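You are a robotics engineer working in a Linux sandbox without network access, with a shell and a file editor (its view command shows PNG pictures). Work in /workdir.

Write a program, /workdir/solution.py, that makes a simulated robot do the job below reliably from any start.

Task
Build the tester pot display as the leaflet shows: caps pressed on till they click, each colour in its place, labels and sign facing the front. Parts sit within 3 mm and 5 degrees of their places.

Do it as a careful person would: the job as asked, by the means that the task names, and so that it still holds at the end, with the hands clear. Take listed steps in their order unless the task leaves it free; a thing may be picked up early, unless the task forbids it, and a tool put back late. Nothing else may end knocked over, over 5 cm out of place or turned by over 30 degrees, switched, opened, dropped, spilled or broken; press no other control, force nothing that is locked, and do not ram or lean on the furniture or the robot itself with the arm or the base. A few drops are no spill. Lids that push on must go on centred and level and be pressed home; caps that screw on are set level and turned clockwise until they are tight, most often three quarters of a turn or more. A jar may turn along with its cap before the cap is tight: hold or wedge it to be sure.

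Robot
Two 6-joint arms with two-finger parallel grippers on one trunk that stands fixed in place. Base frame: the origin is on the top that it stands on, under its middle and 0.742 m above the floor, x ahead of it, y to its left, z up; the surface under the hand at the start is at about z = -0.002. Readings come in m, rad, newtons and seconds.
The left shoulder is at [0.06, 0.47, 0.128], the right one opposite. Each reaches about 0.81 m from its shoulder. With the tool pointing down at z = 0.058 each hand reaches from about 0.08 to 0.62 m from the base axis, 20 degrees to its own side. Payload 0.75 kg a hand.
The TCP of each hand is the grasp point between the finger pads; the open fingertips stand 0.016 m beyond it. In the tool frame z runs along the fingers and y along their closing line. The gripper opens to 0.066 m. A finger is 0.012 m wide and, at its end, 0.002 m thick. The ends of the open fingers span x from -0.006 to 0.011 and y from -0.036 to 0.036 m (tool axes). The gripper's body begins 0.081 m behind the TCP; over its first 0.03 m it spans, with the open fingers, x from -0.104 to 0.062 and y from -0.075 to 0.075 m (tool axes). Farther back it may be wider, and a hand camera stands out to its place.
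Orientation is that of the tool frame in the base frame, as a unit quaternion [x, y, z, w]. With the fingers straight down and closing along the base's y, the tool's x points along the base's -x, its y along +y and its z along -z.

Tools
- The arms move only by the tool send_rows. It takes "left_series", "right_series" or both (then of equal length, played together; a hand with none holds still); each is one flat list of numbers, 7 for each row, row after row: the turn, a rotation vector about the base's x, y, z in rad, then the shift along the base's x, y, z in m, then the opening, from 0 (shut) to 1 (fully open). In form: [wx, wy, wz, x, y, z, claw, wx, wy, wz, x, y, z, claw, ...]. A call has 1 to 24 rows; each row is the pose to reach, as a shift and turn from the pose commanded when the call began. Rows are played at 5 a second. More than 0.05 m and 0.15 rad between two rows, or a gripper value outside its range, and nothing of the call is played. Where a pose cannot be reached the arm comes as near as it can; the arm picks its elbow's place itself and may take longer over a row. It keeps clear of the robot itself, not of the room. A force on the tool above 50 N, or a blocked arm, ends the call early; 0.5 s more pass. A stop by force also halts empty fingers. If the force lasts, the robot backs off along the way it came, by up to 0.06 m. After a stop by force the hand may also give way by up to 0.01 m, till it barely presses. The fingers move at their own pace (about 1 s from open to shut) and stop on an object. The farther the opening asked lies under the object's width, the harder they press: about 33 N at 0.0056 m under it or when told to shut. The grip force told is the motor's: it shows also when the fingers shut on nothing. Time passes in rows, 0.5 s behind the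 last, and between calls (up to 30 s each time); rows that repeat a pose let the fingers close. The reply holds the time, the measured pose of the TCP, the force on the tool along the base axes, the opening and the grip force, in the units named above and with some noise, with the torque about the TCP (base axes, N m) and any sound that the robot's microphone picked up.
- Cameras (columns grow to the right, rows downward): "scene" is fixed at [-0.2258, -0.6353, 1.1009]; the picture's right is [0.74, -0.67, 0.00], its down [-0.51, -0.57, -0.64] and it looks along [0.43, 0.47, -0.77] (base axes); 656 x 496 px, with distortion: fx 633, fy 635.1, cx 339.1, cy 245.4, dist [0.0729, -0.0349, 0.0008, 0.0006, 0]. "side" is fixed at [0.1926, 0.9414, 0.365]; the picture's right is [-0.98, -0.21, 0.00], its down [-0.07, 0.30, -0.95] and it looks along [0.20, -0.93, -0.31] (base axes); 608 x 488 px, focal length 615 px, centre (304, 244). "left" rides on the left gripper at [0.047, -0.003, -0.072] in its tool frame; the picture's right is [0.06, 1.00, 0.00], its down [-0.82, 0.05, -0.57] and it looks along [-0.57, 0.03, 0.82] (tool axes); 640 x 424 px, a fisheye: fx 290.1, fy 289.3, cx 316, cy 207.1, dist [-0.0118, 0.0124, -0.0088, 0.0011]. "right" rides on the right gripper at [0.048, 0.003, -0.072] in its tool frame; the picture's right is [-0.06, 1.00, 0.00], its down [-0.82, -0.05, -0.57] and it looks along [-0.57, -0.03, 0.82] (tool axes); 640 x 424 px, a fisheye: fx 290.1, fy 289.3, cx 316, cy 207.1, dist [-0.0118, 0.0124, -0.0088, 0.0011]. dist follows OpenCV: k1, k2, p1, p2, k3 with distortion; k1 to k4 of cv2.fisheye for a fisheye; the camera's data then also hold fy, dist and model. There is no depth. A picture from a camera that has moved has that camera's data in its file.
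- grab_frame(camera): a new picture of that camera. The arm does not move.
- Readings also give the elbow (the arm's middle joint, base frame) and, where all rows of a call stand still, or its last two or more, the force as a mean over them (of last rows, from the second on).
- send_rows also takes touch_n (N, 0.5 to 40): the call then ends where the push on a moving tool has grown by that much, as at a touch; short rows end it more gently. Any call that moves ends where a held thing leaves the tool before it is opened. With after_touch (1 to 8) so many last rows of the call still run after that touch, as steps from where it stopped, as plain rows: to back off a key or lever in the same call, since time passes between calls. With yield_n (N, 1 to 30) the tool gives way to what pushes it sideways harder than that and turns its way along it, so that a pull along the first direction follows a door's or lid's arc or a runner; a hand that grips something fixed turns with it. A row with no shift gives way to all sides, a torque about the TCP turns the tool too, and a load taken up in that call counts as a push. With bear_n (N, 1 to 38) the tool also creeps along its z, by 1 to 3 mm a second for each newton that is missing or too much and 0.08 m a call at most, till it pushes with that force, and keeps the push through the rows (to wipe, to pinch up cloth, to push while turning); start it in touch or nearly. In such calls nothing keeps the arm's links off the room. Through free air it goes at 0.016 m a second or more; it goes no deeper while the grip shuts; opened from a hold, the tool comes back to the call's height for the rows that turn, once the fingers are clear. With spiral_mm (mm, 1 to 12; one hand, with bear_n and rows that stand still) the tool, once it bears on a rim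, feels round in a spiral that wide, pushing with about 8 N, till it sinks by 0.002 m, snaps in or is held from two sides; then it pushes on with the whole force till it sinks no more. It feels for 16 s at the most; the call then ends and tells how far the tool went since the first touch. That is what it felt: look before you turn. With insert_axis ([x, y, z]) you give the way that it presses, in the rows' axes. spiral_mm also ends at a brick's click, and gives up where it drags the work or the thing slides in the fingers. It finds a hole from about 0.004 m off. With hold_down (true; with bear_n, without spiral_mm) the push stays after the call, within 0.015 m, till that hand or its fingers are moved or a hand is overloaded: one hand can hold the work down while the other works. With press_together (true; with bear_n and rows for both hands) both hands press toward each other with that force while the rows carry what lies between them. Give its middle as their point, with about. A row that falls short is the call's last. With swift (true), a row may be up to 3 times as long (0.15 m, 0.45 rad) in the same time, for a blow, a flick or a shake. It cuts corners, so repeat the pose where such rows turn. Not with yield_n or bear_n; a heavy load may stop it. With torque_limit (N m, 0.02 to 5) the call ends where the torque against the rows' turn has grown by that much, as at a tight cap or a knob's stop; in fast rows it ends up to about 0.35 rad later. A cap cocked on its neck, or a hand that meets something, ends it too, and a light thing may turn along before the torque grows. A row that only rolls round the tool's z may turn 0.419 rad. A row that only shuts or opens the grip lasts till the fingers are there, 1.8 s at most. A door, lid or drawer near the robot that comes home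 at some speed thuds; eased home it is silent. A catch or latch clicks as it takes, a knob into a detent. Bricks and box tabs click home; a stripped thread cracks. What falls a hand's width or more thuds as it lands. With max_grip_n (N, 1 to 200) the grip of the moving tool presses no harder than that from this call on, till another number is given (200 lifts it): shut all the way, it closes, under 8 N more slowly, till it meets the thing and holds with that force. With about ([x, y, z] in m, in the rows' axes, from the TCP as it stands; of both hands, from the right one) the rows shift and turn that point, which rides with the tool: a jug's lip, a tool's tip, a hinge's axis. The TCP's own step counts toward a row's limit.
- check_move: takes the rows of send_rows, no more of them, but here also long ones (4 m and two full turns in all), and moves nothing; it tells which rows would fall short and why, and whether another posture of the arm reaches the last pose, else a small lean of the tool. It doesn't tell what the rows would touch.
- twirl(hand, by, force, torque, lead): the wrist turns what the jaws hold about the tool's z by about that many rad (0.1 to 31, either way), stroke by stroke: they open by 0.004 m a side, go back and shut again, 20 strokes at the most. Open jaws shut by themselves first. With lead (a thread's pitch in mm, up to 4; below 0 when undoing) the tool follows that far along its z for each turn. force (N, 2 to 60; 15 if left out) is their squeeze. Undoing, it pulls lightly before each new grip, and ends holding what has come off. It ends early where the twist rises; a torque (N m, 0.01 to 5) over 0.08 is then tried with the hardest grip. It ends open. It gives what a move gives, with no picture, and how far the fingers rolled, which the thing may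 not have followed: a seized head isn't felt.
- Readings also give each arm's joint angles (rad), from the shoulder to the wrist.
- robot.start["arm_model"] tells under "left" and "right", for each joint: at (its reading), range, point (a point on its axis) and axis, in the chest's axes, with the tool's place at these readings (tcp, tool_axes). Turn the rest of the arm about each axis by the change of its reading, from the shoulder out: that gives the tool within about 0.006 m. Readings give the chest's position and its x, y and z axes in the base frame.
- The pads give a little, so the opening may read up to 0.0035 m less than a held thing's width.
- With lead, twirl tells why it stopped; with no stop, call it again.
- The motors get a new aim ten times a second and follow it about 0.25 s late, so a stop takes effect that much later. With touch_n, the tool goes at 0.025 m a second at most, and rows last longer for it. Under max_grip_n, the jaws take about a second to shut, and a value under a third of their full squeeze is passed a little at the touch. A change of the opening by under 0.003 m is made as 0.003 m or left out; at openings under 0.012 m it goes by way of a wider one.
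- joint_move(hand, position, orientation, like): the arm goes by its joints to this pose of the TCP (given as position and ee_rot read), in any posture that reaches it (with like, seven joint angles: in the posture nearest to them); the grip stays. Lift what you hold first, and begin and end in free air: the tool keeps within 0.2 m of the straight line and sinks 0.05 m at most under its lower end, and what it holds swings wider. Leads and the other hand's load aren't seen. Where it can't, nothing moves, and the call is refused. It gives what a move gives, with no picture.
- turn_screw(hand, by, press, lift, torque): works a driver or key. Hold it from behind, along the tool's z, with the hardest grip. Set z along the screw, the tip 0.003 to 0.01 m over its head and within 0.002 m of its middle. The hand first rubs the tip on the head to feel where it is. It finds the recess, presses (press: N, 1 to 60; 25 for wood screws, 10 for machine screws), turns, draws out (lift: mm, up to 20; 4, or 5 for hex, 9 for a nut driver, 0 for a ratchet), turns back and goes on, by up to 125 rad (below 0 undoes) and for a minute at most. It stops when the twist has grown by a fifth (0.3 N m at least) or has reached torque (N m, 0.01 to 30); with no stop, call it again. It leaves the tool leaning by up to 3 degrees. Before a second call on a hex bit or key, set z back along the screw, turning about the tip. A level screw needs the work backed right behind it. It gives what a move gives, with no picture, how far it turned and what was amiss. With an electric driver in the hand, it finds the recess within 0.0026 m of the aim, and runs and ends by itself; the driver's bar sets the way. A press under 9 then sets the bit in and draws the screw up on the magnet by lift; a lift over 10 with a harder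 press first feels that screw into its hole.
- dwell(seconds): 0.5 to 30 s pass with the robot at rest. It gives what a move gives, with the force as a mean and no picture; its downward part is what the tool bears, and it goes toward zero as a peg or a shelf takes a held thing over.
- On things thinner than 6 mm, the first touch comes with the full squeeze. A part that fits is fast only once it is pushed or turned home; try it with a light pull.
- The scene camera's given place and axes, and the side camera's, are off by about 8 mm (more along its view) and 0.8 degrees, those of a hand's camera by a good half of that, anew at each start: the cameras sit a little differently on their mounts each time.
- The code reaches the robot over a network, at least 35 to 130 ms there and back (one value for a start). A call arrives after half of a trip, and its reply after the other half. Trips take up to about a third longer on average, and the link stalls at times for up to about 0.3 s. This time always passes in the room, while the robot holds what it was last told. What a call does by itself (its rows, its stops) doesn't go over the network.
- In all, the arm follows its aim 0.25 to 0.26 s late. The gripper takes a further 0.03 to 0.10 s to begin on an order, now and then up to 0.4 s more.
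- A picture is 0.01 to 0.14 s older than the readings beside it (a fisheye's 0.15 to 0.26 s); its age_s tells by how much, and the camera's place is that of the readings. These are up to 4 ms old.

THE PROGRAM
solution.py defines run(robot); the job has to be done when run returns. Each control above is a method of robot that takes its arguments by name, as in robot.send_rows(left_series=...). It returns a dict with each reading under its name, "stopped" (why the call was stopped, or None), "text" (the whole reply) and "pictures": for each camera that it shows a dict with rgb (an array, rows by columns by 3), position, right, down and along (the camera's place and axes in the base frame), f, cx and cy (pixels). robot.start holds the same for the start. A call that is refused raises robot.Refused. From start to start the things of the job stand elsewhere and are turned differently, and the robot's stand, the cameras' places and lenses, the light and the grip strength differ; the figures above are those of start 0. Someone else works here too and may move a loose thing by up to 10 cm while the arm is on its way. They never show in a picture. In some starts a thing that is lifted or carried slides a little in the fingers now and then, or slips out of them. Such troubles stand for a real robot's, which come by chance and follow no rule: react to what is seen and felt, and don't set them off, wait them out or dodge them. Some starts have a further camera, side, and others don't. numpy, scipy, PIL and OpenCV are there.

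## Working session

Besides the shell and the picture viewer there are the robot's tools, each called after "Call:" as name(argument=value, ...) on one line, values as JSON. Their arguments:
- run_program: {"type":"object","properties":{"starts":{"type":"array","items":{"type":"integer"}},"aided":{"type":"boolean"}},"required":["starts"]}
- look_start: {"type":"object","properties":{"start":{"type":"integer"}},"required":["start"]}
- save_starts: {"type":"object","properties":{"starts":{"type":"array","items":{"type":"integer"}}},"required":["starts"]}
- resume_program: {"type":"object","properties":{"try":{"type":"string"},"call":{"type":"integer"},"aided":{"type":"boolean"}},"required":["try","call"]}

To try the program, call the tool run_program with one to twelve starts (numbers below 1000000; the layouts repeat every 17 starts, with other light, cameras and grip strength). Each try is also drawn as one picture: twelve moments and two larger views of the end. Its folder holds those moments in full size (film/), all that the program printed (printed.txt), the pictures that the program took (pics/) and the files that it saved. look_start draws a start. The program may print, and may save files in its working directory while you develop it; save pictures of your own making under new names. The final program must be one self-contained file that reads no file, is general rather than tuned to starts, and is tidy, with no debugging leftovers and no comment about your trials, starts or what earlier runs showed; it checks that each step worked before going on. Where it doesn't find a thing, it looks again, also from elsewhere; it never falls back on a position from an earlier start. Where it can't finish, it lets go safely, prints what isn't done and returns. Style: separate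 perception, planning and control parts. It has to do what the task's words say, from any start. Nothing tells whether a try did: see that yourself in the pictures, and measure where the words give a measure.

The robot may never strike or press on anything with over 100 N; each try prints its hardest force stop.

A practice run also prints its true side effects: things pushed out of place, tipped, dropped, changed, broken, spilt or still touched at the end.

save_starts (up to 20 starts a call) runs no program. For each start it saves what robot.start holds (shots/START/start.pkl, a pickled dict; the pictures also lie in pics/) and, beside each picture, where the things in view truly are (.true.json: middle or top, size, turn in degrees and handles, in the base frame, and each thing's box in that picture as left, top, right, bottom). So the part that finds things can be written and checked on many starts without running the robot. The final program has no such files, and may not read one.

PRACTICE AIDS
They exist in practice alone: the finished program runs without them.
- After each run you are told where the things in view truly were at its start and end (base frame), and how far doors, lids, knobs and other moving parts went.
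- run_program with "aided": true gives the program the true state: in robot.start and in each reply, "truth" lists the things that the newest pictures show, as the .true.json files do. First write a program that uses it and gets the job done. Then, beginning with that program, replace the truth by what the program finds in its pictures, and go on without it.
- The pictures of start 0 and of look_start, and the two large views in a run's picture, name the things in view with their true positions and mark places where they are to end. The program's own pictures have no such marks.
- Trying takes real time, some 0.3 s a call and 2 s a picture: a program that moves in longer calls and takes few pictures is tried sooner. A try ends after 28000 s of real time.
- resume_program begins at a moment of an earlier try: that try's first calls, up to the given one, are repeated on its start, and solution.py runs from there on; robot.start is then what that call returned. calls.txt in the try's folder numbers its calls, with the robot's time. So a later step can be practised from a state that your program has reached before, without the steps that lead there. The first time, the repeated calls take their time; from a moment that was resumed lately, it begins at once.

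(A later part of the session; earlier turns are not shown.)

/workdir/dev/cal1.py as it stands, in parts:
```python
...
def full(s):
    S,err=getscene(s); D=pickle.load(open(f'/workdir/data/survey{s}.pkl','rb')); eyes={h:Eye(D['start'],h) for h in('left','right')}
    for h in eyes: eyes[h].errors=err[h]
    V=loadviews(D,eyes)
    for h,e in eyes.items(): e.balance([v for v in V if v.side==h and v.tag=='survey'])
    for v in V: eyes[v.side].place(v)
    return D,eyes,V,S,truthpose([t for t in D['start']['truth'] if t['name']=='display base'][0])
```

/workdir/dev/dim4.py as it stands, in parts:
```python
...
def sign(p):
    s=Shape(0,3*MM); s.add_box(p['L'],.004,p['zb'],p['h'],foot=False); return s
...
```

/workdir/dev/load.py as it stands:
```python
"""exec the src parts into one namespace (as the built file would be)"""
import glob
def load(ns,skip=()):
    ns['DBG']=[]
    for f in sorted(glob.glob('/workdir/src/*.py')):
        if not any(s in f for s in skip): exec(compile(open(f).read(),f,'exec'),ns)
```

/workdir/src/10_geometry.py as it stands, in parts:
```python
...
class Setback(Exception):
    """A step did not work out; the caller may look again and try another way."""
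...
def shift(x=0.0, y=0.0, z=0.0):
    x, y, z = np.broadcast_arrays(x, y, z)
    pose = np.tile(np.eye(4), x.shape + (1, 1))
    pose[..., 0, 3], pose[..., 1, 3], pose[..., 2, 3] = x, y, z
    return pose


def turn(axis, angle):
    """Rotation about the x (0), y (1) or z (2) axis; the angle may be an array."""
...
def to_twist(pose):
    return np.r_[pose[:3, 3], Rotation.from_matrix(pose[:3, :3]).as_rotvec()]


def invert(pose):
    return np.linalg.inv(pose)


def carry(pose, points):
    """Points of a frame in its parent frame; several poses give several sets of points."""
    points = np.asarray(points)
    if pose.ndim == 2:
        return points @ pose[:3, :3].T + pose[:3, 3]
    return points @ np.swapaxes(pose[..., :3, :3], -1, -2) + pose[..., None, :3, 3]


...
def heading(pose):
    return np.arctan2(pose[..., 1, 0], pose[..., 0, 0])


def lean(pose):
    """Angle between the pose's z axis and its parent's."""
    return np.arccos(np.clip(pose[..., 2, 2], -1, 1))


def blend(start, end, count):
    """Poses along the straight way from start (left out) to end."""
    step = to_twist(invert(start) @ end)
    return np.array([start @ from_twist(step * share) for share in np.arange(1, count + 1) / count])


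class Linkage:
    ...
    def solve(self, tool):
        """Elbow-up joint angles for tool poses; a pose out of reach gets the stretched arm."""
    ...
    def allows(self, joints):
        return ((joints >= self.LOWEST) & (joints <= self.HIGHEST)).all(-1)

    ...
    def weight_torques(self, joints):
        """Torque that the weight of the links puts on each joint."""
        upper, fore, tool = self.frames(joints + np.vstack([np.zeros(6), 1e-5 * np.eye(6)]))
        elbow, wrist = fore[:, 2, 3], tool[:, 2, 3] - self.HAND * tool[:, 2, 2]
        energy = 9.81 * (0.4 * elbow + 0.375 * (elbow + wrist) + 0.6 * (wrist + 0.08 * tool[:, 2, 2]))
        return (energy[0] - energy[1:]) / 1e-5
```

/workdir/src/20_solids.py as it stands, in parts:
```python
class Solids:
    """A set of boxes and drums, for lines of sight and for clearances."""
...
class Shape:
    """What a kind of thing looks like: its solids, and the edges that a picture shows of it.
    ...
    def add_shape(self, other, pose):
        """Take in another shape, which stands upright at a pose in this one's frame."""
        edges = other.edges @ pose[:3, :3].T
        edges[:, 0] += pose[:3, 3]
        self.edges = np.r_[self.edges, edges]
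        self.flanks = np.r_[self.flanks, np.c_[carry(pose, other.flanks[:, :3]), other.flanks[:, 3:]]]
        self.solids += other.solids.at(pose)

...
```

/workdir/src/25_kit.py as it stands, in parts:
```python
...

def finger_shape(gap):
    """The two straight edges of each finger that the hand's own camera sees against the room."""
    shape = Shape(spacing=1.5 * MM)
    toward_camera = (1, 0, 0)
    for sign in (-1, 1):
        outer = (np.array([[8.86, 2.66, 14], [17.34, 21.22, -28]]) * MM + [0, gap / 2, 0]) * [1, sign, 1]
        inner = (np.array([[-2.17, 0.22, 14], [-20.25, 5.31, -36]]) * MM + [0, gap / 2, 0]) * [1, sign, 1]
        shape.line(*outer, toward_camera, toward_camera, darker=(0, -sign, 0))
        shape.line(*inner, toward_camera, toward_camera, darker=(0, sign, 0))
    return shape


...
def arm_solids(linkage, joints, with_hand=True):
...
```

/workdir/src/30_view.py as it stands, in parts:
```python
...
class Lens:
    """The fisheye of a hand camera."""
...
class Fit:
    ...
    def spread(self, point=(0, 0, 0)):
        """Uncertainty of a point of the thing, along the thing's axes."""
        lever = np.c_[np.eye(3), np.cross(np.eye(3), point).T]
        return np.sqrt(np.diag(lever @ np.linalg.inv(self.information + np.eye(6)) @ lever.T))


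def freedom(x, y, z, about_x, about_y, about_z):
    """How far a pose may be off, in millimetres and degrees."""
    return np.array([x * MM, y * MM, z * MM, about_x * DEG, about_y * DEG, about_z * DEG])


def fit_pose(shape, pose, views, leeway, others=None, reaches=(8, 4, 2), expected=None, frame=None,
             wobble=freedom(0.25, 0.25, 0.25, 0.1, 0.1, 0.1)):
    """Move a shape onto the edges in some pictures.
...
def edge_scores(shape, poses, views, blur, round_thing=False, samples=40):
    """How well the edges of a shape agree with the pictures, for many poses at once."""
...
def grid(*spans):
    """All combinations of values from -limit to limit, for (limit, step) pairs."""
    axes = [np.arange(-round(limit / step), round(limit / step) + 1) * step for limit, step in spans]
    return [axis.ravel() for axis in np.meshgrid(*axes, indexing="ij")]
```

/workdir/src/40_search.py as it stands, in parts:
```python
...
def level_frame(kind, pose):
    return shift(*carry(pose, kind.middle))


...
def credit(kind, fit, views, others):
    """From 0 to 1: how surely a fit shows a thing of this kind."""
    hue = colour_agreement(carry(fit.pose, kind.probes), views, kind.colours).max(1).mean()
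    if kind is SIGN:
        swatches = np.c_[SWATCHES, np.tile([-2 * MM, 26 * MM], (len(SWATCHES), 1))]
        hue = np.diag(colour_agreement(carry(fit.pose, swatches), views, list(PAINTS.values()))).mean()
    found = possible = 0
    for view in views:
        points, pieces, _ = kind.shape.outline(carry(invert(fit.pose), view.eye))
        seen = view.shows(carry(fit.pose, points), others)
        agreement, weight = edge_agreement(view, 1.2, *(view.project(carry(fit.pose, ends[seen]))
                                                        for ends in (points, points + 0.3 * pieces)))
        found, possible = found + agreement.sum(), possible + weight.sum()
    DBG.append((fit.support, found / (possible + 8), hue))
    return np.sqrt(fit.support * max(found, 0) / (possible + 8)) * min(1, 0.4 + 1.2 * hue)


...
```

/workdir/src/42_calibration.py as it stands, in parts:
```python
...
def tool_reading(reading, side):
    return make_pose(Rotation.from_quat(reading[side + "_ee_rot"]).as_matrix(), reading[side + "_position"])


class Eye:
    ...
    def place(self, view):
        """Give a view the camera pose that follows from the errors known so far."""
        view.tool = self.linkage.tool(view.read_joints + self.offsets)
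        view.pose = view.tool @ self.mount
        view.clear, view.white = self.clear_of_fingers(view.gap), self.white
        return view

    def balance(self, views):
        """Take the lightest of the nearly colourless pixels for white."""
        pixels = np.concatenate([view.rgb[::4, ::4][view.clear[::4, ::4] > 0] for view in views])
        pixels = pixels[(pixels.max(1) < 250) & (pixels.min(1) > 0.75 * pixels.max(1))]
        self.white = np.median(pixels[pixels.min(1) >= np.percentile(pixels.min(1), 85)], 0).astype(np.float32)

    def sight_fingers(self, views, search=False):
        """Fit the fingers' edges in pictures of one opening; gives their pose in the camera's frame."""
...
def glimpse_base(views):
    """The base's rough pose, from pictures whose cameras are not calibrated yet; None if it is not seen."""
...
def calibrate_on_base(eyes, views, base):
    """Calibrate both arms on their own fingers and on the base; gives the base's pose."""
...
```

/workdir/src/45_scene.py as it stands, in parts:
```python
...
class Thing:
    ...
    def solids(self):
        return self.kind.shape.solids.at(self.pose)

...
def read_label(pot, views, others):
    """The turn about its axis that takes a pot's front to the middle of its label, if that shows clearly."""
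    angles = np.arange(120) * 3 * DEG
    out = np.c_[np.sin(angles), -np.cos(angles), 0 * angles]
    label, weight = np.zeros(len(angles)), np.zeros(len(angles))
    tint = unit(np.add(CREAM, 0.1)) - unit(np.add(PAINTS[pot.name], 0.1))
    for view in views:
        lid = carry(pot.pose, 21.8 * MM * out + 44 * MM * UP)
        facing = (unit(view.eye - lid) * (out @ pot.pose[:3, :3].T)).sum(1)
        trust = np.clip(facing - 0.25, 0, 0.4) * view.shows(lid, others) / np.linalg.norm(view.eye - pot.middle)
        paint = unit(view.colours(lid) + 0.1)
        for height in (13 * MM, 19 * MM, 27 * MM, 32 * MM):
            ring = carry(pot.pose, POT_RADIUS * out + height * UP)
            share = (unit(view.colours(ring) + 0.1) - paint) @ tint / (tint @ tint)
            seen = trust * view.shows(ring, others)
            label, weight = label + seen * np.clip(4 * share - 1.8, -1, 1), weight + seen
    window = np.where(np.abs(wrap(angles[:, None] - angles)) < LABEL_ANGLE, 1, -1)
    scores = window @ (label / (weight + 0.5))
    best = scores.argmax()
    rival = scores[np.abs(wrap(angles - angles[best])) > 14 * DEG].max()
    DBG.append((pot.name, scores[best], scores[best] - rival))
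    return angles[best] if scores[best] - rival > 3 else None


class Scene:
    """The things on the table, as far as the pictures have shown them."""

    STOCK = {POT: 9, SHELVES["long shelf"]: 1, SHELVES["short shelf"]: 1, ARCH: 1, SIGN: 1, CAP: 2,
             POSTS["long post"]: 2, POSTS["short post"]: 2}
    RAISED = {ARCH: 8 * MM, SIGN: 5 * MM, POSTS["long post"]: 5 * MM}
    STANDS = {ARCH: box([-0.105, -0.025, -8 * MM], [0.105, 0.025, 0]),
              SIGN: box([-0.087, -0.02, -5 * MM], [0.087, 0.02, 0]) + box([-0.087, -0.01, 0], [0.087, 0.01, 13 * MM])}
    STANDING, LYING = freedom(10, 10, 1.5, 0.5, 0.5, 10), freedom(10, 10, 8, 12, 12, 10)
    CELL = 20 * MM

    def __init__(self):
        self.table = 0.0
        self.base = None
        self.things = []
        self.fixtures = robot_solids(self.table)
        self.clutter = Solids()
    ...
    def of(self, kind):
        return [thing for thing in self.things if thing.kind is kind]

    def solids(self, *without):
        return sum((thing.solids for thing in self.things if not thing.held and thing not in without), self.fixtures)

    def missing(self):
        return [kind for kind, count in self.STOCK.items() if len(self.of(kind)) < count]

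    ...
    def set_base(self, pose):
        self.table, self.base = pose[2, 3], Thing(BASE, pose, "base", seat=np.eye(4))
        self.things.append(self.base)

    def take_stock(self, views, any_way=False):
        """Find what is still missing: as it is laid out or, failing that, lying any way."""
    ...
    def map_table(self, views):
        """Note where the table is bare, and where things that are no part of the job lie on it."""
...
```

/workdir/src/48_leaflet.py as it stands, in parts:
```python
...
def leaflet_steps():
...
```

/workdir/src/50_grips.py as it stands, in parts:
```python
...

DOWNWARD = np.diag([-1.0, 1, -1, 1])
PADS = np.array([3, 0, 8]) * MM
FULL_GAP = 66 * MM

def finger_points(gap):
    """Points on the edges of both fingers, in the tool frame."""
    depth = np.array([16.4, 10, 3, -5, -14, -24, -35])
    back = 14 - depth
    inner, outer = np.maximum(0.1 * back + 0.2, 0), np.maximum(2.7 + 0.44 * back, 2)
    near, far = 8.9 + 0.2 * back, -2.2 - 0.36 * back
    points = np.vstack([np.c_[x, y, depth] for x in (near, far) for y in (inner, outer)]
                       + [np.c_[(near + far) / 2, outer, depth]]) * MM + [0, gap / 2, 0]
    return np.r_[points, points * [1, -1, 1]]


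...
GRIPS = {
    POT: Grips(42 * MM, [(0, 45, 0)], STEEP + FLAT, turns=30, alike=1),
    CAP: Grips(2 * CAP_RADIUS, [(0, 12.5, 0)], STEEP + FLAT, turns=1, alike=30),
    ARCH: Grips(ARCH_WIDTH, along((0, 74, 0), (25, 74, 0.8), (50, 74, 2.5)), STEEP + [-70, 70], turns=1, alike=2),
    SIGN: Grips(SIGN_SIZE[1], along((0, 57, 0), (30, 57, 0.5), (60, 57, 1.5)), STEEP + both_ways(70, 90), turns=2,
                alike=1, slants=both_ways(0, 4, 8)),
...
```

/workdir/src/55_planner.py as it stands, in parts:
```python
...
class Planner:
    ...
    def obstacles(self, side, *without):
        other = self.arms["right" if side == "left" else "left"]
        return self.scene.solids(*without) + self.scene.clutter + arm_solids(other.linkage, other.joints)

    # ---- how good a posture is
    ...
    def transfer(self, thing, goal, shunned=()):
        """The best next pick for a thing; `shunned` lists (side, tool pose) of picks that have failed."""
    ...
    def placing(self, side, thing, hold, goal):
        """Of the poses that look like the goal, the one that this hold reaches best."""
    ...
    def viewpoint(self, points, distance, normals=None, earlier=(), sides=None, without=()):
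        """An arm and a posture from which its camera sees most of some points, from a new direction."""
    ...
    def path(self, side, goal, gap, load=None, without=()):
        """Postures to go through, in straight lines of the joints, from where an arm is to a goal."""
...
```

```bash
cd /workdir && mkdir -p backup && cp -r src backup/src_ctx3 && cat > src/60_arm.py <<'E'


# ======================================================================================
# Control: one arm
# ======================================================================================

class Arm:
    """Moves one arm along joint paths, making up for its calibration errors and joint friction."""

    ROWS_PER_CALL = 24

    def __init__(self, robot, side):
        self.robot, self.side = robot, side
        self.eye = Eye(robot.start, side)
        self.stated = self.eye.stated_linkage
        self.home = self.stated.solve(hand_pose(0.24, 0.5 * self.stated.sign, 0.25, 0.15 * self.stated.sign))
        self.held = self.hold = self.aim = self.read_joints = self.gap = None
        self.parked, self.opening, self.clicks = False, 1.0, 0
        self.note(robot.start)

    # ---- what the arm reports

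    def note(self, reading):
        self.read_joints = self.stated.solve(tool_reading(reading, self.side))
        self.gap = reading[self.side + "_finger_gap"]
        self.clicks += "click" in str(reading.get("text", "")).lower()

    @property
    def linkage(self):
        return self.eye.linkage

    @property
    def joints(self):
        return self.read_joints + self.eye.offsets

    @property
    def tool(self):
        return self.linkage.tool(self.joints)

    def look(self, screens):
        view = self.eye.view(self.robot.grab_frame(camera=self.side)["pictures"][self.side], self.gap, screens)
        self.read_joints = view.read_joints
        return view

    # ---- commands

    def anchor(self):
        """Give an absolute aim, so that later rows, which are relative, start from a known one."""
        self.aim = self.read_joints - self.slack(self.joints)[0]
        tool, (waist, shoulder, elbow, roll, pitch, spin) = self.stated.tool(self.aim), self.aim
        try:
            self.note(self.robot.joint_move(hand=self.side, position=tool[:3, 3].tolist(),
                                            orientation=Rotation.from_matrix(tool[:3, :3]).as_quat().tolist(),
                                            like=[waist, shoulder, 0.0, elbow, roll, pitch, spin]))
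        except self.robot.Refused as refusal:
            TRACE("anchor refused", refusal)  #dev
            pass

    def play(self, aims, **options):
        """Send joint aims as rows."""
        for first in range(0, len(aims), self.ROWS_PER_CALL):
            chunk = np.array(aims[first:first + self.ROWS_PER_CALL])
            origin, tools = self.stated.tool(self.aim), self.stated.tool(chunk)
            turns = Rotation.from_matrix(tools[:, :3, :3] @ origin[:3, :3].T).as_rotvec()
            rows = np.c_[turns, tools[:, :3, 3] - origin[:3, 3], np.full(len(chunk), self.opening)]
            reading = self.robot.send_rows(**{self.side + "_series": rows.ravel().tolist()}, **options)
            self.aim = chunk[-1]
            self.note(reading)
            if reading["stopped"]:
                self.anchor()
                raise Setback(f"the {self.side} arm was stopped: {reading['stopped']}")

    def slack(self, joints):
        """Middle and half width of the band round its aim in which friction lets each joint rest."""
        load = self.linkage.weight_torques(joints)
        middle = np.array([0, 4 + 3.6 * load[1], 1.7 * load[2], 17 * load[3], 1 + 5 * load[4], 0])
        half = np.array([3, 10.5 + 1.7 * abs(load[1]), 2.4 * abs(load[2]), 2, 3.5, 3])
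        return middle / 1000, half / 1000

    def lead(self, postures, share=0.95):
        """Aims that take the joints through these postures against their friction."""
        aims, aim, last = [], self.aim, self.joints
        for posture in postures:
            middle, half = self.slack(posture)
            move = posture - last
            moving = np.abs(move) > 6e-4
            wanted = posture - self.eye.offsets - middle + share * half * np.sign(move)
            ahead = np.where(move > 0, np.maximum(wanted, aim + move / 2), np.minimum(wanted, aim + move / 2))
            aim, last = np.where(moving, ahead, aim), np.where(moving, posture, last)
            aims.append(aim)
        return aims

    def pace(self, path, speed):
        """Postures, one for each row, that run along a joint path with a soft start and end."""
        fine = np.vstack([np.linspace(a, b, 8, endpoint=False) for a, b in zip(path, path[1:])] + [path[-1]])
        tools = self.linkage.tool(fine)
        shifts = np.linalg.norm(np.diff(tools[:, :3, 3], axis=0), axis=1)
        turns = Rotation.from_matrix(tools[1:, :3, :3] @ np.swapaxes(tools[:-1, :3, :3], 1, 2)).magnitude()
        swings = np.abs(np.diff(fine, axis=0)).max(1)
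        time = np.r_[0, np.cumsum(np.max([shifts * 5 / speed, turns / 0.125, swings / 0.2], 0) + 1e-9)]
        count = int(np.ceil(time[-1]))
        steps = np.ones(1) if count < 2 else np.r_[0.4, np.ones(count - 1), 0.45, 0.15]
        moments = np.cumsum(steps) / steps.sum() * time[-1]
        return np.stack([np.interp(moments, time, angles) for angles in fine.T], 1)

    def drive(self, postures):
        """Go through postures, with more rows wherever two lie too far apart for one."""
        rows = [self.aim]
        for aim in self.lead(postures):
            step = to_twist(invert(self.stated.tool(rows[-1])) @ self.stated.tool(aim))
            count = int(max(np.linalg.norm(step[:3]) / 0.048, np.linalg.norm(step[3:]) / 0.145)) + 1
            rows.extend(np.linspace(rows[-1], aim, count + 1)[1:])
        self.parked = False
        self.play(rows[1:] + rows[-1:])

    def follow(self, vias, speed=0.2):
        """Go along straight lines of the joints, slowing down at each corner."""
        corners = [self.joints, *vias]
        self.drive([posture for leg in zip(corners, corners[1:]) for posture in self.pace(leg, speed)])
        if np.linalg.norm((self.linkage.tool(corners[-1]) - self.tool)[:3, 3]) > 20 * MM:
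            self.anchor()
            raise Setback(f"the {self.side} arm did not get where it was sent")

    def line_to(self, tool, speed=0.06):
        self.drive(self.pace([self.joints, *self.linkage.solve(blend(self.tool, tool, 6))], speed))

    def trim(self, tool, point=(0, 0, 0), tolerance=0.3 * MM, tries=4):
        """Bring a point of the tool right over its place, using the wrist, which has least friction."""
        for _ in range(tries):
            now = self.tool
            miss = carry(tool, point) - carry(now, point)
            twist = Rotation.from_matrix(tool[:3, :3] @ now[:3, :3].T).as_rotvec()
            TRACE("  trim", miss / MM, twist / DEG)  #dev
            if np.linalg.norm(miss[:2]) > 3 * MM or np.linalg.norm(twist) > 1.5 * DEG:
                self.line_to(tool)
            elif np.linalg.norm(miss[:2]) > tolerance or abs(twist[2]) > tolerance / 0.07:
                weights = np.array([1, 1, 0.02, 0.01, 0.01, 0.1])
                jacobian = self.linkage.jacobian(self.joints, point)[:, 3:] * weights[:, None]
                step = np.linalg.lstsq(jacobian, np.r_[miss, twist] * weights, rcond=None)[0]
                self.play(2 * self.lead([self.joints + np.r_[0, 0, 0, np.clip(step, -0.03, 0.03)]], share=0.8))
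            else:
                break

    def set_gap(self, gap):
        self.opening = float(np.clip(gap / FULL_GAP, 0, 1))
        self.play([self.aim] * 3)
E
python - <<'E'
import re
p='/workdir/src/50_grips.py'; s=open(p).read()
s=s.replace('''

def finger_points(gap):''','''

def hand_pose(x, y, z, yaw, tilt=0.0):
    """The tool's pose with the fingers down, its camera looking toward `yaw` and raised by `tilt`."""
    return shift(x, y, z) @ turn(2, yaw) @ turn(1, -tilt) @ DOWNWARD


def finger_points(gap):''',1); open(p,'w').write(s)
p='/workdir/src/40_search.py'; s=open(p).read()
s=s.replace("    DBG.append((fit.support, found / (possible + 8), hue))\n","    DBG.append((fit.support, found / (possible + 8), hue))  #dev\n"); open(p,'w').write(s)
p='/workdir/src/45_scene.py'; s=open(p).read()
s=s.replace("    DBG.append((pot.name, scores[best], scores[best] - rival))\n","    DBG.append((pot.name, scores[best], scores[best] - rival))  #dev\n"); open(p,'w').write(s)
E
python - <<'E'
import pickle
D=pickle.load(open('/workdir/data/survey0.pkl','rb'))
print(D['start'].keys()); print(D['start']['text'][:1500]); print(D['start']['truth'][:3])
E
cat /workdir/runs/012_start13/printed.txt | tail -5
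```

```text
dict_keys(['stopped', 'text', 'clock', 'left_position', 'left_ee_rot', 'left_contact_force', 'left_torque', 'left_finger_gap', 'left_finger_force', 'left_joint angles', 'left_elbow', 'right_position', 'right_ee_rot', 'right_contact_force', 'right_torque', 'right_finger_gap', 'right_finger_force', 'right_joint angles', 'right_elbow', 'chest position', 'chest axes', 'truth', 'pictures', 'arm_model'])
clock: 0.0
left_position: [0.3777, 0.1808, 0.2161]
left_ee_rot: [0.0, 1.0, 0.004, -0.004]
left_contact_force: [-0.9, -0.2, 0.4]
left_torque: [0.04, 0.01, 0.0]
left_finger_gap: 0.0661
left_finger_force: 0.1
left_joint angles: [0.738, 0.253, 0.0, 1.278, 0.0, 1.625, 0.738]
left_elbow: [0.1579, 0.3812, 0.404]
right_position: [0.33, -0.1287, 0.216]
right_ee_rot: [0.0, 1.0, -0.004, -0.003]
right_contact_force: [-0.6, -0.1, -0.4]
right_torque: [-0.02, 0.02, 0.01]
right_finger_gap: 0.0661
right_finger_force: 0.1
right_joint angles: [0.901, 0.272, 0.0, 1.25, 0.002, 1.632, 0.899]
right_elbow: [0.1459, -0.3619, 0.401]
chest position: [-0.0001, 0.0001, 0.1279]
chest axes: [[1.0, 0.0, 0.0], [0.0, 1.0, 0.0], [0.0, 0.0, 1.0]]
[{'name': 'display base', 'centre': [0.322, 0.086, 0.011], 'size': [0.27, 0.186, 0.026], 'yaw': -98.0, 'tilt': 0, 'foot_top_z': [-0.002, 0.024]}, {'name': 'short post', 'centre': [0.143, -0.366, 0.036], 'size': [0.02, 0.02, 0.077], 'yaw': 31.0, 'tilt': 0, 'foot_top_z': [-0.002, 0.075]}, {'name': 'short post', 'centre': [0.473, -0.057, 0.036], 'size': [0.02, 0.02, 0.077], 'yaw': 98.0, 'tilt': 0, 'foot_top_z': [-0.002, 0.075]}]
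40 110.91557884216309
```

```bash
cd /workdir && python - <<'E'
p='/workdir/src/50_grips.py'; s=open(p).read()
a=s.index('DOWNWARD ='); b=s.index('def finger_points')
hand=s[a:b]; s=s[:a]+'\n'+s[b:]; s=s.replace('=\n\n\n\ndef','=\n\ndef').replace('=\n\n\ndef finger_points','=\n\ndef finger_points'); open(p,'w').write(s)
p='/workdir/src/25_kit.py'; s=open(p).read()
s=s.replace('def finger_shape(gap):',hand+'def finger_shape(gap):'); open(p,'w').write(s)
E
cat >> src/45_scene.py <<'E'

    def resight(self, thing, views, span=12 * MM):
        """Fit a resting thing anew near its known pose; gives the fit, and how surely it shows the thing."""
        kind, others, frame = thing.kind, self.solids(thing), level_frame(thing.kind, thing.pose)
        swing = 0 if kind.period == 0 and thing.upright else 6 * DEG
        x, y, yaw = grid((span, 2 * MM), (span, 2 * MM), (swing, 1.5 * DEG))
        trials = frame @ shift(x, y) @ turn(2, yaw) @ invert(frame) @ thing.pose
        pose = trials[edge_scores(kind.shape, trials, views, 3).argmax()]
        leeway = self.STANDING if thing.upright and kind is not SIGN else self.LEANING
        fit = fit_pose(kind.shape, pose, views, leeway, others, frame=level_frame(kind, pose))
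        return fit, credit(kind, fit, views, others)

    @property
    def seated(self):
        return [thing for thing in self.things if thing.seat is not None]

    def sight_display(self, views, near, load=Solids()):
        """Fit the base, with the parts that stand firm on it, above all near one of its points."""
        shape, firm = Shape(), [thing for thing in self.seated if thing.kind is not POT]
        for thing in firm:
            shape.add_shape(thing.kind.shape, thing.seat)
        return fit_pose(shape, self.base.pose, views, freedom(3, 3, 2, 0.5, 0.5, 1.5), self.solids(*firm) + load,
                        reaches=(12, 6, 3, 2), frame=self.base.pose @ shift(*near))

    def move_display(self, pose):
        level = shift(*pose[:2, 3], self.table) @ turn(2, heading(pose))
        for thing in self.seated:
            thing.pose = level @ thing.seat


def sight_held(thing, hold, view, leeway, search=False):
    """Fit a thing in the fingers, starting from a known hold (the tool's pose in the thing's frame)."""
    pose, pads = view.tool @ invert(hold), view.tool @ shift(*PADS)
    if search:
        x, z, swing = grid((10 * MM, 2 * MM), (10 * MM, 2 * MM), (16 * DEG, 2 * DEG))
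        trials = pads @ shift(x, 0, z) @ turn(1, swing) @ invert(pads) @ pose
        pose = trials[edge_scores(thing.kind.shape, trials, [view], 3, samples=80).argmax()]
    return fit_pose(thing.kind.shape, pose, [view], leeway, frame=pads, reaches=(8, 4, 2), wobble=Eye.STEADY / 2)
E
sed -i 's/    STANDING, LYING = freedom(10, 10, 1.5, 0.5, 0.5, 10), freedom(10, 10, 8, 12, 12, 10)/    STANDING, LEANING = freedom(10, 10, 1.5, 0.5, 0.5, 10), freedom(10, 10, 2, 3, 3, 10)\n    LYING = freedom(10, 10, 8, 12, 12, 10)/' src/45_scene.py
python - <<'E'
p='/workdir/src/55_planner.py'; s=open(p).read()
s=s.replace('''        return self.scene.solids(*without) + self.scene.clutter + arm_solids(other.linkage, other.joints)
''','''        solids = self.scene.solids(*without) + self.scene.clutter
        return solids + arm_solids(other.linkage, other.joints if other.held else other.home)
'''); open(p,'w').write(s)
E
cat > src/70_worker.py <<'E'


# ======================================================================================
# Control: looking, picking and placing
# ======================================================================================

class Worker:
    """The skills of the two arms. One arm works at a time, while the other waits at its home posture."""

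    def __init__(self, robot):
        self.arms = {side: Arm(robot, side) for side in ("left", "right")}
        self.scene = Scene()
        self.planner = Planner(self.scene, self.arms)

    def other(self, arm):
        return self.arms["right" if arm.side == "left" else "left"]

    def look(self, arm):
        other = self.other(arm)
        return arm.look(arm_solids(other.linkage, other.joints))

    # ---- moving

    def travel(self, arm, joints, gap=None):
        if not self.other(arm).held:
            self.park(self.other(arm))
        self.go(arm, joints, gap)

    def go(self, arm, joints, gap=None):
        load = carry(invert(arm.hold), arm.held.kind.skin) if arm.held else None
        vias = self.planner.path(arm.side, joints, max(arm.gap, gap or 0), load)
        arm.opening = arm.opening if gap is None else gap / FULL_GAP
        TRACE("  go", arm.side, len(vias), joints)  #dev
        arm.follow(vias)

    def park(self, arm):
        if not arm.parked:
            self.go(arm, arm.home)
            arm.parked = True

    def inspect(self, points, distance, normals=None, count=1, without=()):
        """Pictures of some points, from different directions."""
        views = []
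        for _ in range(count):
            side, joints = self.planner.viewpoint(points, distance, normals, views, without=without)
            self.travel(self.arms[side], joints, FULL_GAP)
            views.append(self.look(self.arms[side]))
        return views

    # ---- picking

    def track(self, thing, view, span):
        fit, score = self.scene.resight(thing, [view], span)
        TRACE("  track", thing.name, "score %.2f" % score, DBG[-1], "moved", to_twist(invert(thing.pose) @ fit.pose) / UNITS, thing=(thing, fit.pose))  #dev
        if score < 0.3:
            raise Setback(f"the {thing.name} is not where it was")
        thing.pose = fit.pose

    def pick(self, arm, thing, hold):
        grips = GRIPS[thing.kind]
        self.travel(arm, arm.linkage.solve(thing.pose @ hold @ shift(z=-Planner.BACK_OFF)), grips.open_gap)
        self.track(thing, self.look(arm), 12 * MM)
        arm.line_to(thing.pose @ hold)
        self.track(thing, self.look(arm), 4 * MM)
        arm.trim(thing.pose @ hold, PADS, tolerance=0.8 * MM)
        arm.set_gap(0)
        TRACE("  gap", arm.gap / MM, "hold off", to_twist(invert(hold) @ invert(thing.pose) @ arm.tool) / UNITS)  #dev
        if not -4.5 * MM < arm.gap - grips.width < 2 * MM:
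            raise Setback(f"the fingers did not close on the {thing.name}")
        arm.held, arm.hold, thing.held, thing.seat = thing, invert(thing.pose) @ arm.tool, True, None
        arm.hold = arm.hold @ shift(y=(invert(arm.hold) @ [*(thing.kind.middle[:2]), hold[2, 3], 1])[1])
        arm.line_to(shift(z=Planner.RISE) @ arm.tool)

    def check_hold(self, arm, view):
        thing = arm.held
        loose = sight_held(thing, arm.hold, view, freedom(5, 0.3, 5, 0.5, 6, 1), search=True)  #dev
        fit = sight_held(thing, arm.hold, view, freedom(1.5, 0.3, 1, 0.5, 2, 0.7))
        TRACE("  held", "%.2f %.2f %.0f" % (fit.support, loose.support, fit.amount), to_twist(invert(view.tool) @ fit.pose @ arm.hold) / UNITS, to_twist(invert(view.tool) @ loose.pose @ arm.hold) / UNITS, fit.spread() / MM, thing=(thing, fit.pose))  #dev
        thing.pose, arm.hold = fit.pose, invert(fit.pose) @ view.tool

    # ---- placing

    def aim_at(self, arm, step):
        """Where the seat is, as the camera that rides with the held part sees it."""
        view = self.look(arm)
        self.check_hold(arm, view)
        fit = self.scene.sight_display([view], step.seat[:3, 3], arm.held.solids)
        TRACE("  display", "%.2f %.0f" % (fit.support, fit.amount), to_twist(invert(self.scene.base.pose @ step.seat) @ fit.pose @ step.seat) / UNITS, fit.spread(step.seat[:3, 3]) / MM)  #dev
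        if fit.support < 0.4:
            raise Setback("the base is not where it was")
        self.scene.move_display(fit.pose)
        return fit.pose @ step.seat

    def insert(self, arm, step):
        thing = arm.held
        seat = self.scene.base.pose @ step.seat
        way_round = invert(seat) @ self.planner.placing(arm.side, thing, arm.hold, seat)
        self.travel(arm, arm.linkage.solve(seat @ way_round @ shift(z=step.depth + 25 * MM) @ arm.hold))
        for height in (8 * MM, 3 * MM):
            seat = self.aim_at(arm, step) @ way_round
            tool = seat @ shift(z=step.depth + height) @ arm.hold
            arm.line_to(tool, 0.04)
        arm.trim(tool, invert(arm.hold)[:3, 3])
        self.aim_at(arm, step)  #dev
        self.lower(arm, seat, step.depth)
        self.release(arm)
        thing.seat = step.seat @ way_round
        thing.pose = self.scene.base.pose @ thing.seat

    def lower(self, arm, seat, depth):
        def height():
            return (invert(seat) @ arm.tool @ invert(arm.hold))[2, 3]

        wanted = depth
        for _ in range(8):
            wanted -= 5 * MM
            arm.line_to(shift(z=wanted - height()) @ arm.tool, 0.03)
            TRACE("  lower", "%.1f" % (wanted / MM), to_twist(invert(seat) @ arm.tool @ invert(arm.hold)) / UNITS, arm.clicks)  #dev
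            if height() - wanted > (12 if arm.held.kind is CAP else 3) * MM:
                break

    def release(self, arm):
        thing = arm.held
        thing.pose = arm.tool @ invert(arm.hold)
        arm.line_to(shift(z=1.5 * MM) @ arm.tool)
        arm.set_gap(GRIPS[thing.kind].release_gap)
        arm.held, thing.held = None, False
        arm.line_to(arm.tool @ shift(z=-Planner.BACK_OFF))
        self.look(arm)  #dev
E
cat > src/80_job.py <<'E'


# ======================================================================================
# Control: the job
# ======================================================================================

class Job(Worker):
    STATIONS = ((0.25, 0.36, (1.2, -0.2, -1.6, -2.8)), (0.42, 0.30, (-2.8, -1.5, 0, 1.5)),
                (0.30, 0.08, (1.3, 0, -1.4, -2.8)))
    BASE_VIEWS = ((0, 0, 0.01), (1.3, 0.3, 0.09), (-1.3, 0.3, 0.09), (0, 0.55, 0.16), (2.5, 0, 0.04), (-2.5, 0, 0.04))

    def __init__(self, robot):
        super().__init__(robot)
        self.steps, self.done = leaflet_steps(), {}

    # ---- the first look round, from above everything

    def tour(self, arm, tools):
        views = []
        for joints in arm.linkage.solve(np.array(tools)):
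            if arm.linkage.allows(joints):
                arm.follow([joints])
                views.append(self.look(arm))
        return views

    def leave(self, arm):
        arm.follow([arm.home])
        arm.parked = True

    def round_the_base(self, arm, centre):
        outward = np.arctan2(*(centre - arm.linkage.shoulder[:2])[::-1])
        for yaw, tilt, distance in self.BASE_VIEWS:
            tools = np.array([shift(*centre) @ turn(2, outward) @ shift(-back) @ turn(2, yaw)
                              @ hand_pose(0.04 - distance, 0, 0.18, 0, tilt) for back in (0.05, 0.08, 0.11, 0.14)])
            yield tools[arm.linkage.allows(arm.linkage.solve(tools)).argmax()]

    def survey(self):
        for arm in self.arms.values():
            arm.anchor()
            self.leave(arm)
        views = []
        for arm in self.arms.values():
            sign = arm.stated.sign
            seen = self.tour(arm, [hand_pose(x, sign * y, 0.22, sign * yaw, 0.25)
                                   for x, y, yaws in self.STATIONS for yaw in yaws])
            self.leave(arm)
            arm.eye.balance(seen)
            arm.eye.sight_fingers(seen[:5], search=True)
            views += [arm.eye.place(view) for view in seen]
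        base = glimpse_base(views)
        if base is None:
            raise Setback("the base was not found")
        for arm in self.arms.values():
            tools = list(self.round_the_base(arm, base[:2, 3]))
            views += self.tour(arm, tools[:-2])
            arm.set_gap(20 * MM)
            views += self.tour(arm, tools[-2:])
            arm.opening = 1.0
            self.leave(arm)
        self.scene.set_base(calibrate_on_base({side: arm.eye for side, arm in self.arms.items()}, views, base))
        self.scene.take_stock(views)
        self.scene.map_table(views)
        TRACE("stock", [kind.name for kind in self.scene.missing()], [pot.name for pot in self.scene.of(POT) if not pot.faced])  #dev

    # ---- the leaflet's steps

    def part_for(self, step):
        goal = (self.scene.base.pose @ step.seat)[:3, 3]
        loose = [thing for thing in self.scene.things if thing.name == step.name and thing.seat is None]
        if not loose:
            raise Setback(f"the {step.name} was not found")
        return min(loose, key=lambda thing: np.linalg.norm(thing.middle - goal))

    def carry_out(self, step):
        thing = self.part_for(step)
        plan = self.planner.transfer(thing, self.scene.base.pose @ step.seat)
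        TRACE("STEP", step.name, plan.side, "%.1f" % plan.cost, plan.stage is not None, "tilt %.0f" % ((np.pi - lean(plan.hold)) / DEG))  #dev
        arm = self.arms[plan.side]
        self.pick(arm, thing, plan.hold)
        self.insert(arm, step)
        self.done[step] = thing

    def build(self):
        if self.scene.base is None:  #dev
            self.survey()
        for step in self.steps:
            SNAPSHOT(self)  #dev
            if step not in self.done:
                self.carry_out(step)
        for arm in self.arms.values():
            self.park(arm)


def run(robot):
    job = Job(robot)
    job = RESTORE(job)  #dev
    try:
        job.build()
    except Setback as setback:
        print(setback)
E
cat > dev/hooks.py <<'E'
"""exec'd at the end of the dev build: tracing, snapshots, resume"""
import pickle as _pk, time as _time, io as _io, os as _os
np.set_printoptions(linewidth=220,suppress=True,precision=1,floatmode='fixed')
DBG=[]; UNITS=freedom(1,1,1,1,1,1); _S=dict(n=0,truth=None,clock=0,job=None,looks=[],log=None,T=None)
def _fmt(a):
    if isinstance(a,np.ndarray): return '['+' '.join('%.1f'%x for x in a.ravel())+']'
    if isinstance(a,tuple): return '('+' '.join('%.2f'%x if isinstance(x,(float,np.floating)) else str(x) for x in a)+')'
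    return str(a)
def TRACE(*a,thing=None):
    if _S['log'] is None: _S['log']=open('trace.txt','w',buffering=1)
    _S['log'].write('%d %.0fs '%(_S['n'],_S['clock'])+' '.join(map(_fmt,a))+'\n')
_KINDS={k.name:k for k in [BASE,POT,CAP,ARCH,SIGN,RACK,CUP,LEAFLET,*POSTS.values(),*SHELVES.values()]}
class _P(_pk.Pickler):
    def persistent_id(s,o):
        if isinstance(o,Kind): return ('kind',o.name)
        if isinstance(o,type) and globals().get(o.__name__) is o: return ('class',o.__name__)
        if isinstance(o,_Proxy): return ('robot',0)
        if isinstance(o,Lens): return ('lens',[s for s,a in _S['job'].arms.items() if a.eye.lens is o][0])
        if isinstance(o,np.ndarray) and o.size>100000: return ('big',0)
def _load(f,robot=None,lenses=None):
    class U(_pk.Unpickler):
        def persistent_load(s,p): return _KINDS[p[1]] if p[0]=='kind' else globals()[p[1]] if p[0]=='class' else robot if p[0]=='robot' else lenses[p[1]] if p[0]=='lens' else None
    job=U(open(f,'rb')).load()
    for a in job.arms.values():
        a.eye.masks={}; a.eye.disc=np.uint8(a.eye.lens.rays[...,2]>np.cos(Lens.FIELD))*255
    return job
def SNAPSHOT(job,tag='step'):
    _os.makedirs('snap',exist_ok=True)
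    with open('snap/%s%04d.pkl'%(tag,_S['n']),'wb') as f: _P(f).dump(job)
    if tag=='step': TRACE('snapshot cpu %.0f'%_time.process_time())
def RESTORE(job):
    if RESUME:
        job=_load('/workdir/runs/%s/snap/step%04d.pkl'%RESUME,job.arms['left'].robot,{s:a.eye.lens for s,a in job.arms.items()}); _S['n']=RESUME[1]
        fresh=leaflet_steps(); job.done={fresh[job.steps.index(k)]:v for k,v in job.done.items()}; job.steps=fresh
    _S['job']=job; return job
class _Proxy:
    def __init__(s,r): s._r=r; s.start=r.start; s.Refused=r.Refused
    def __getattr__(s,k):
        def f(**a):
            _S['n']+=1; r=getattr(s._r,k)(**a); _S['clock']=r.get('clock',_S['clock'])
            if k=='grab_frame':
                if r.get('truth'): _S['looks'].append((_S['n'],r['truth']))
                if _S['job'].scene.base is not None: SNAPSHOT(_S['job'],'look')
            else:
                extra=[l for l in r['text'].split('\n') if l.split(':')[0] not in r and l.strip()]+[str(r[x]) for x in r if 'sound' in x]
                if extra: TRACE('    >',k,' | '.join(extra)[:300])
                _S['last']=r
            return r
        return f
_run=run
def run(robot):
    try: _run(_Proxy(robot))
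    finally:
        _pk.dump((robot.start.get('truth'),_S['looks']),open('truth.pkl','wb')); print('cpu %.0f'%_time.process_time())
E
cat > build.sh <<'E'
#!/bin/bash
# build.sh clean | build.sh dev [run_dir call]
cd /workdir
if [ "$1" = clean ]; then cat src/*.py | python dev/strip.py > solution.py
else
  R=None; [ -n "$2" ] && R="('$2',$3)"
  (echo "import os; os.environ['OMP_NUM_THREADS']=os.environ['OPENBLAS_NUM_THREADS']='1'"; cat src/*.py; echo; echo "RESUME=$R"; echo "cv2.setNumThreads(1)"; cat dev/hooks.py; [ -f dev/extra.py ] && cat dev/extra.py) > solution.py
fi
python -m py_compile solution.py && wc -l solution.py
E
cat > dev/strip.py <<'E'
import sys
out=[]; dedent=None
for l in sys.stdin.read().split('\n'):
    ind=len(l)-len(l.lstrip())
    if dedent is not None:
        if l.strip() and ind>dedent: l=l[4:]
        else: dedent=None
    if l.endswith('#dev'):
        if l.split('#dev')[0].rstrip().endswith(':'): dedent=ind
        continue
    out.append(l)
print('\n'.join(out).rstrip('\n'))
E
chmod +x build.sh; ./build.sh dev
sed -i "s/    ns\['DBG'\]=\[\]/    ns['DBG']=[]; ns['TRACE']=lambda *a,**k:None/" dev/load.py
```

```text
2113 solution.py
```

Call:
run_program(starts=[0], aided=true)

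```text
start 0: the program ran to its end; ended at 812 s after 543 calls; force stops 0; side effects: none; picture: runs/013_start0/film.png
truly, at the start (base frame, m): display base middle [0.322, 0.086, 0.011], turned -98.0 degrees; short post middle [0.143, -0.366, 0.036], turned 31.0 degrees; short post middle [0.473, -0.057, 0.036], turned 98.0 degrees; long post middle [0.355, -0.324, 0.069], turned -112.0 degrees; long post middle [0.411, -0.346, 0.069], turned -112.0 degrees; long shelf middle [0.324, -0.128, 0.003], turned 170.0 degrees; short shelf middle [0.303, -0.21, 0.003], turned -8.0 degrees; sign arch middle [0.545, 0.35, 0.046], turned -100.0 degrees; header sign middle [0.621, -0.274, 0.038], turned -107.0 degrees; red tester pot middle [0.41, 0.379, 0.024], turned 64.0 degrees; orange tester pot middle [0.49, 0.446, 0.024], turned -126.0 degrees; yellow tester pot middle [0.177, 0.186, 0.024], turned -88.0 degrees; green tester pot middle [0.407, 0.455, 0.024], turned -134.0 degrees; teal tester pot middle [0.293, 0.471, 0.024], turned -67.0 degrees; blue tester pot middle [0.518, 0.142, 0.024], turned -165.0 degrees; purple tester pot middle [0.226, 0.288, 0.024], turned -66.0 degrees
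truly, at the end (base frame, m): display base middle [0.322, 0.086, 0.011], turned -98.0 degrees; short post middle [0.311, -0.019, 0.046], turned -41.0 degrees; short post middle [0.341, 0.189, 0.046], turned 141.0 degrees; long post middle [0.399, 0.149, 0.074], turned 37.0 degrees; long post middle [0.379, 0.004, 0.074], turned 137.0 degrees; long shelf middle [0.327, 0.085, 0.069], turned 82.0 degrees; short shelf middle [0.389, 0.078, 0.119], turned -98.0 degrees; sign arch middle [0.389, 0.076, 0.164], turned -98.0 degrees; header sign middle [0.621, -0.274, 0.038], turned -107.0 degrees; red tester pot middle [0.277, 0.19, 0.044], turned -96.0 degrees; orange tester pot middle [0.266, 0.127, 0.044], turned -102.0 degrees; yellow tester pot middle [0.257, 0.064, 0.044], turned -98.0 degrees; green tester pot middle [0.249, -0.001, 0.044], turned -98.0 degrees; teal tester pot middle [0.337, 0.147, 0.094], turned -98.0 degrees; blue tester pot middle [0.327, 0.085, 0.094], turned -97.0 degrees; purple tester pot middle [0.319, 0.022, 0.094], turned -97.0 degrees
the sign is not where it was
cpu 37
```

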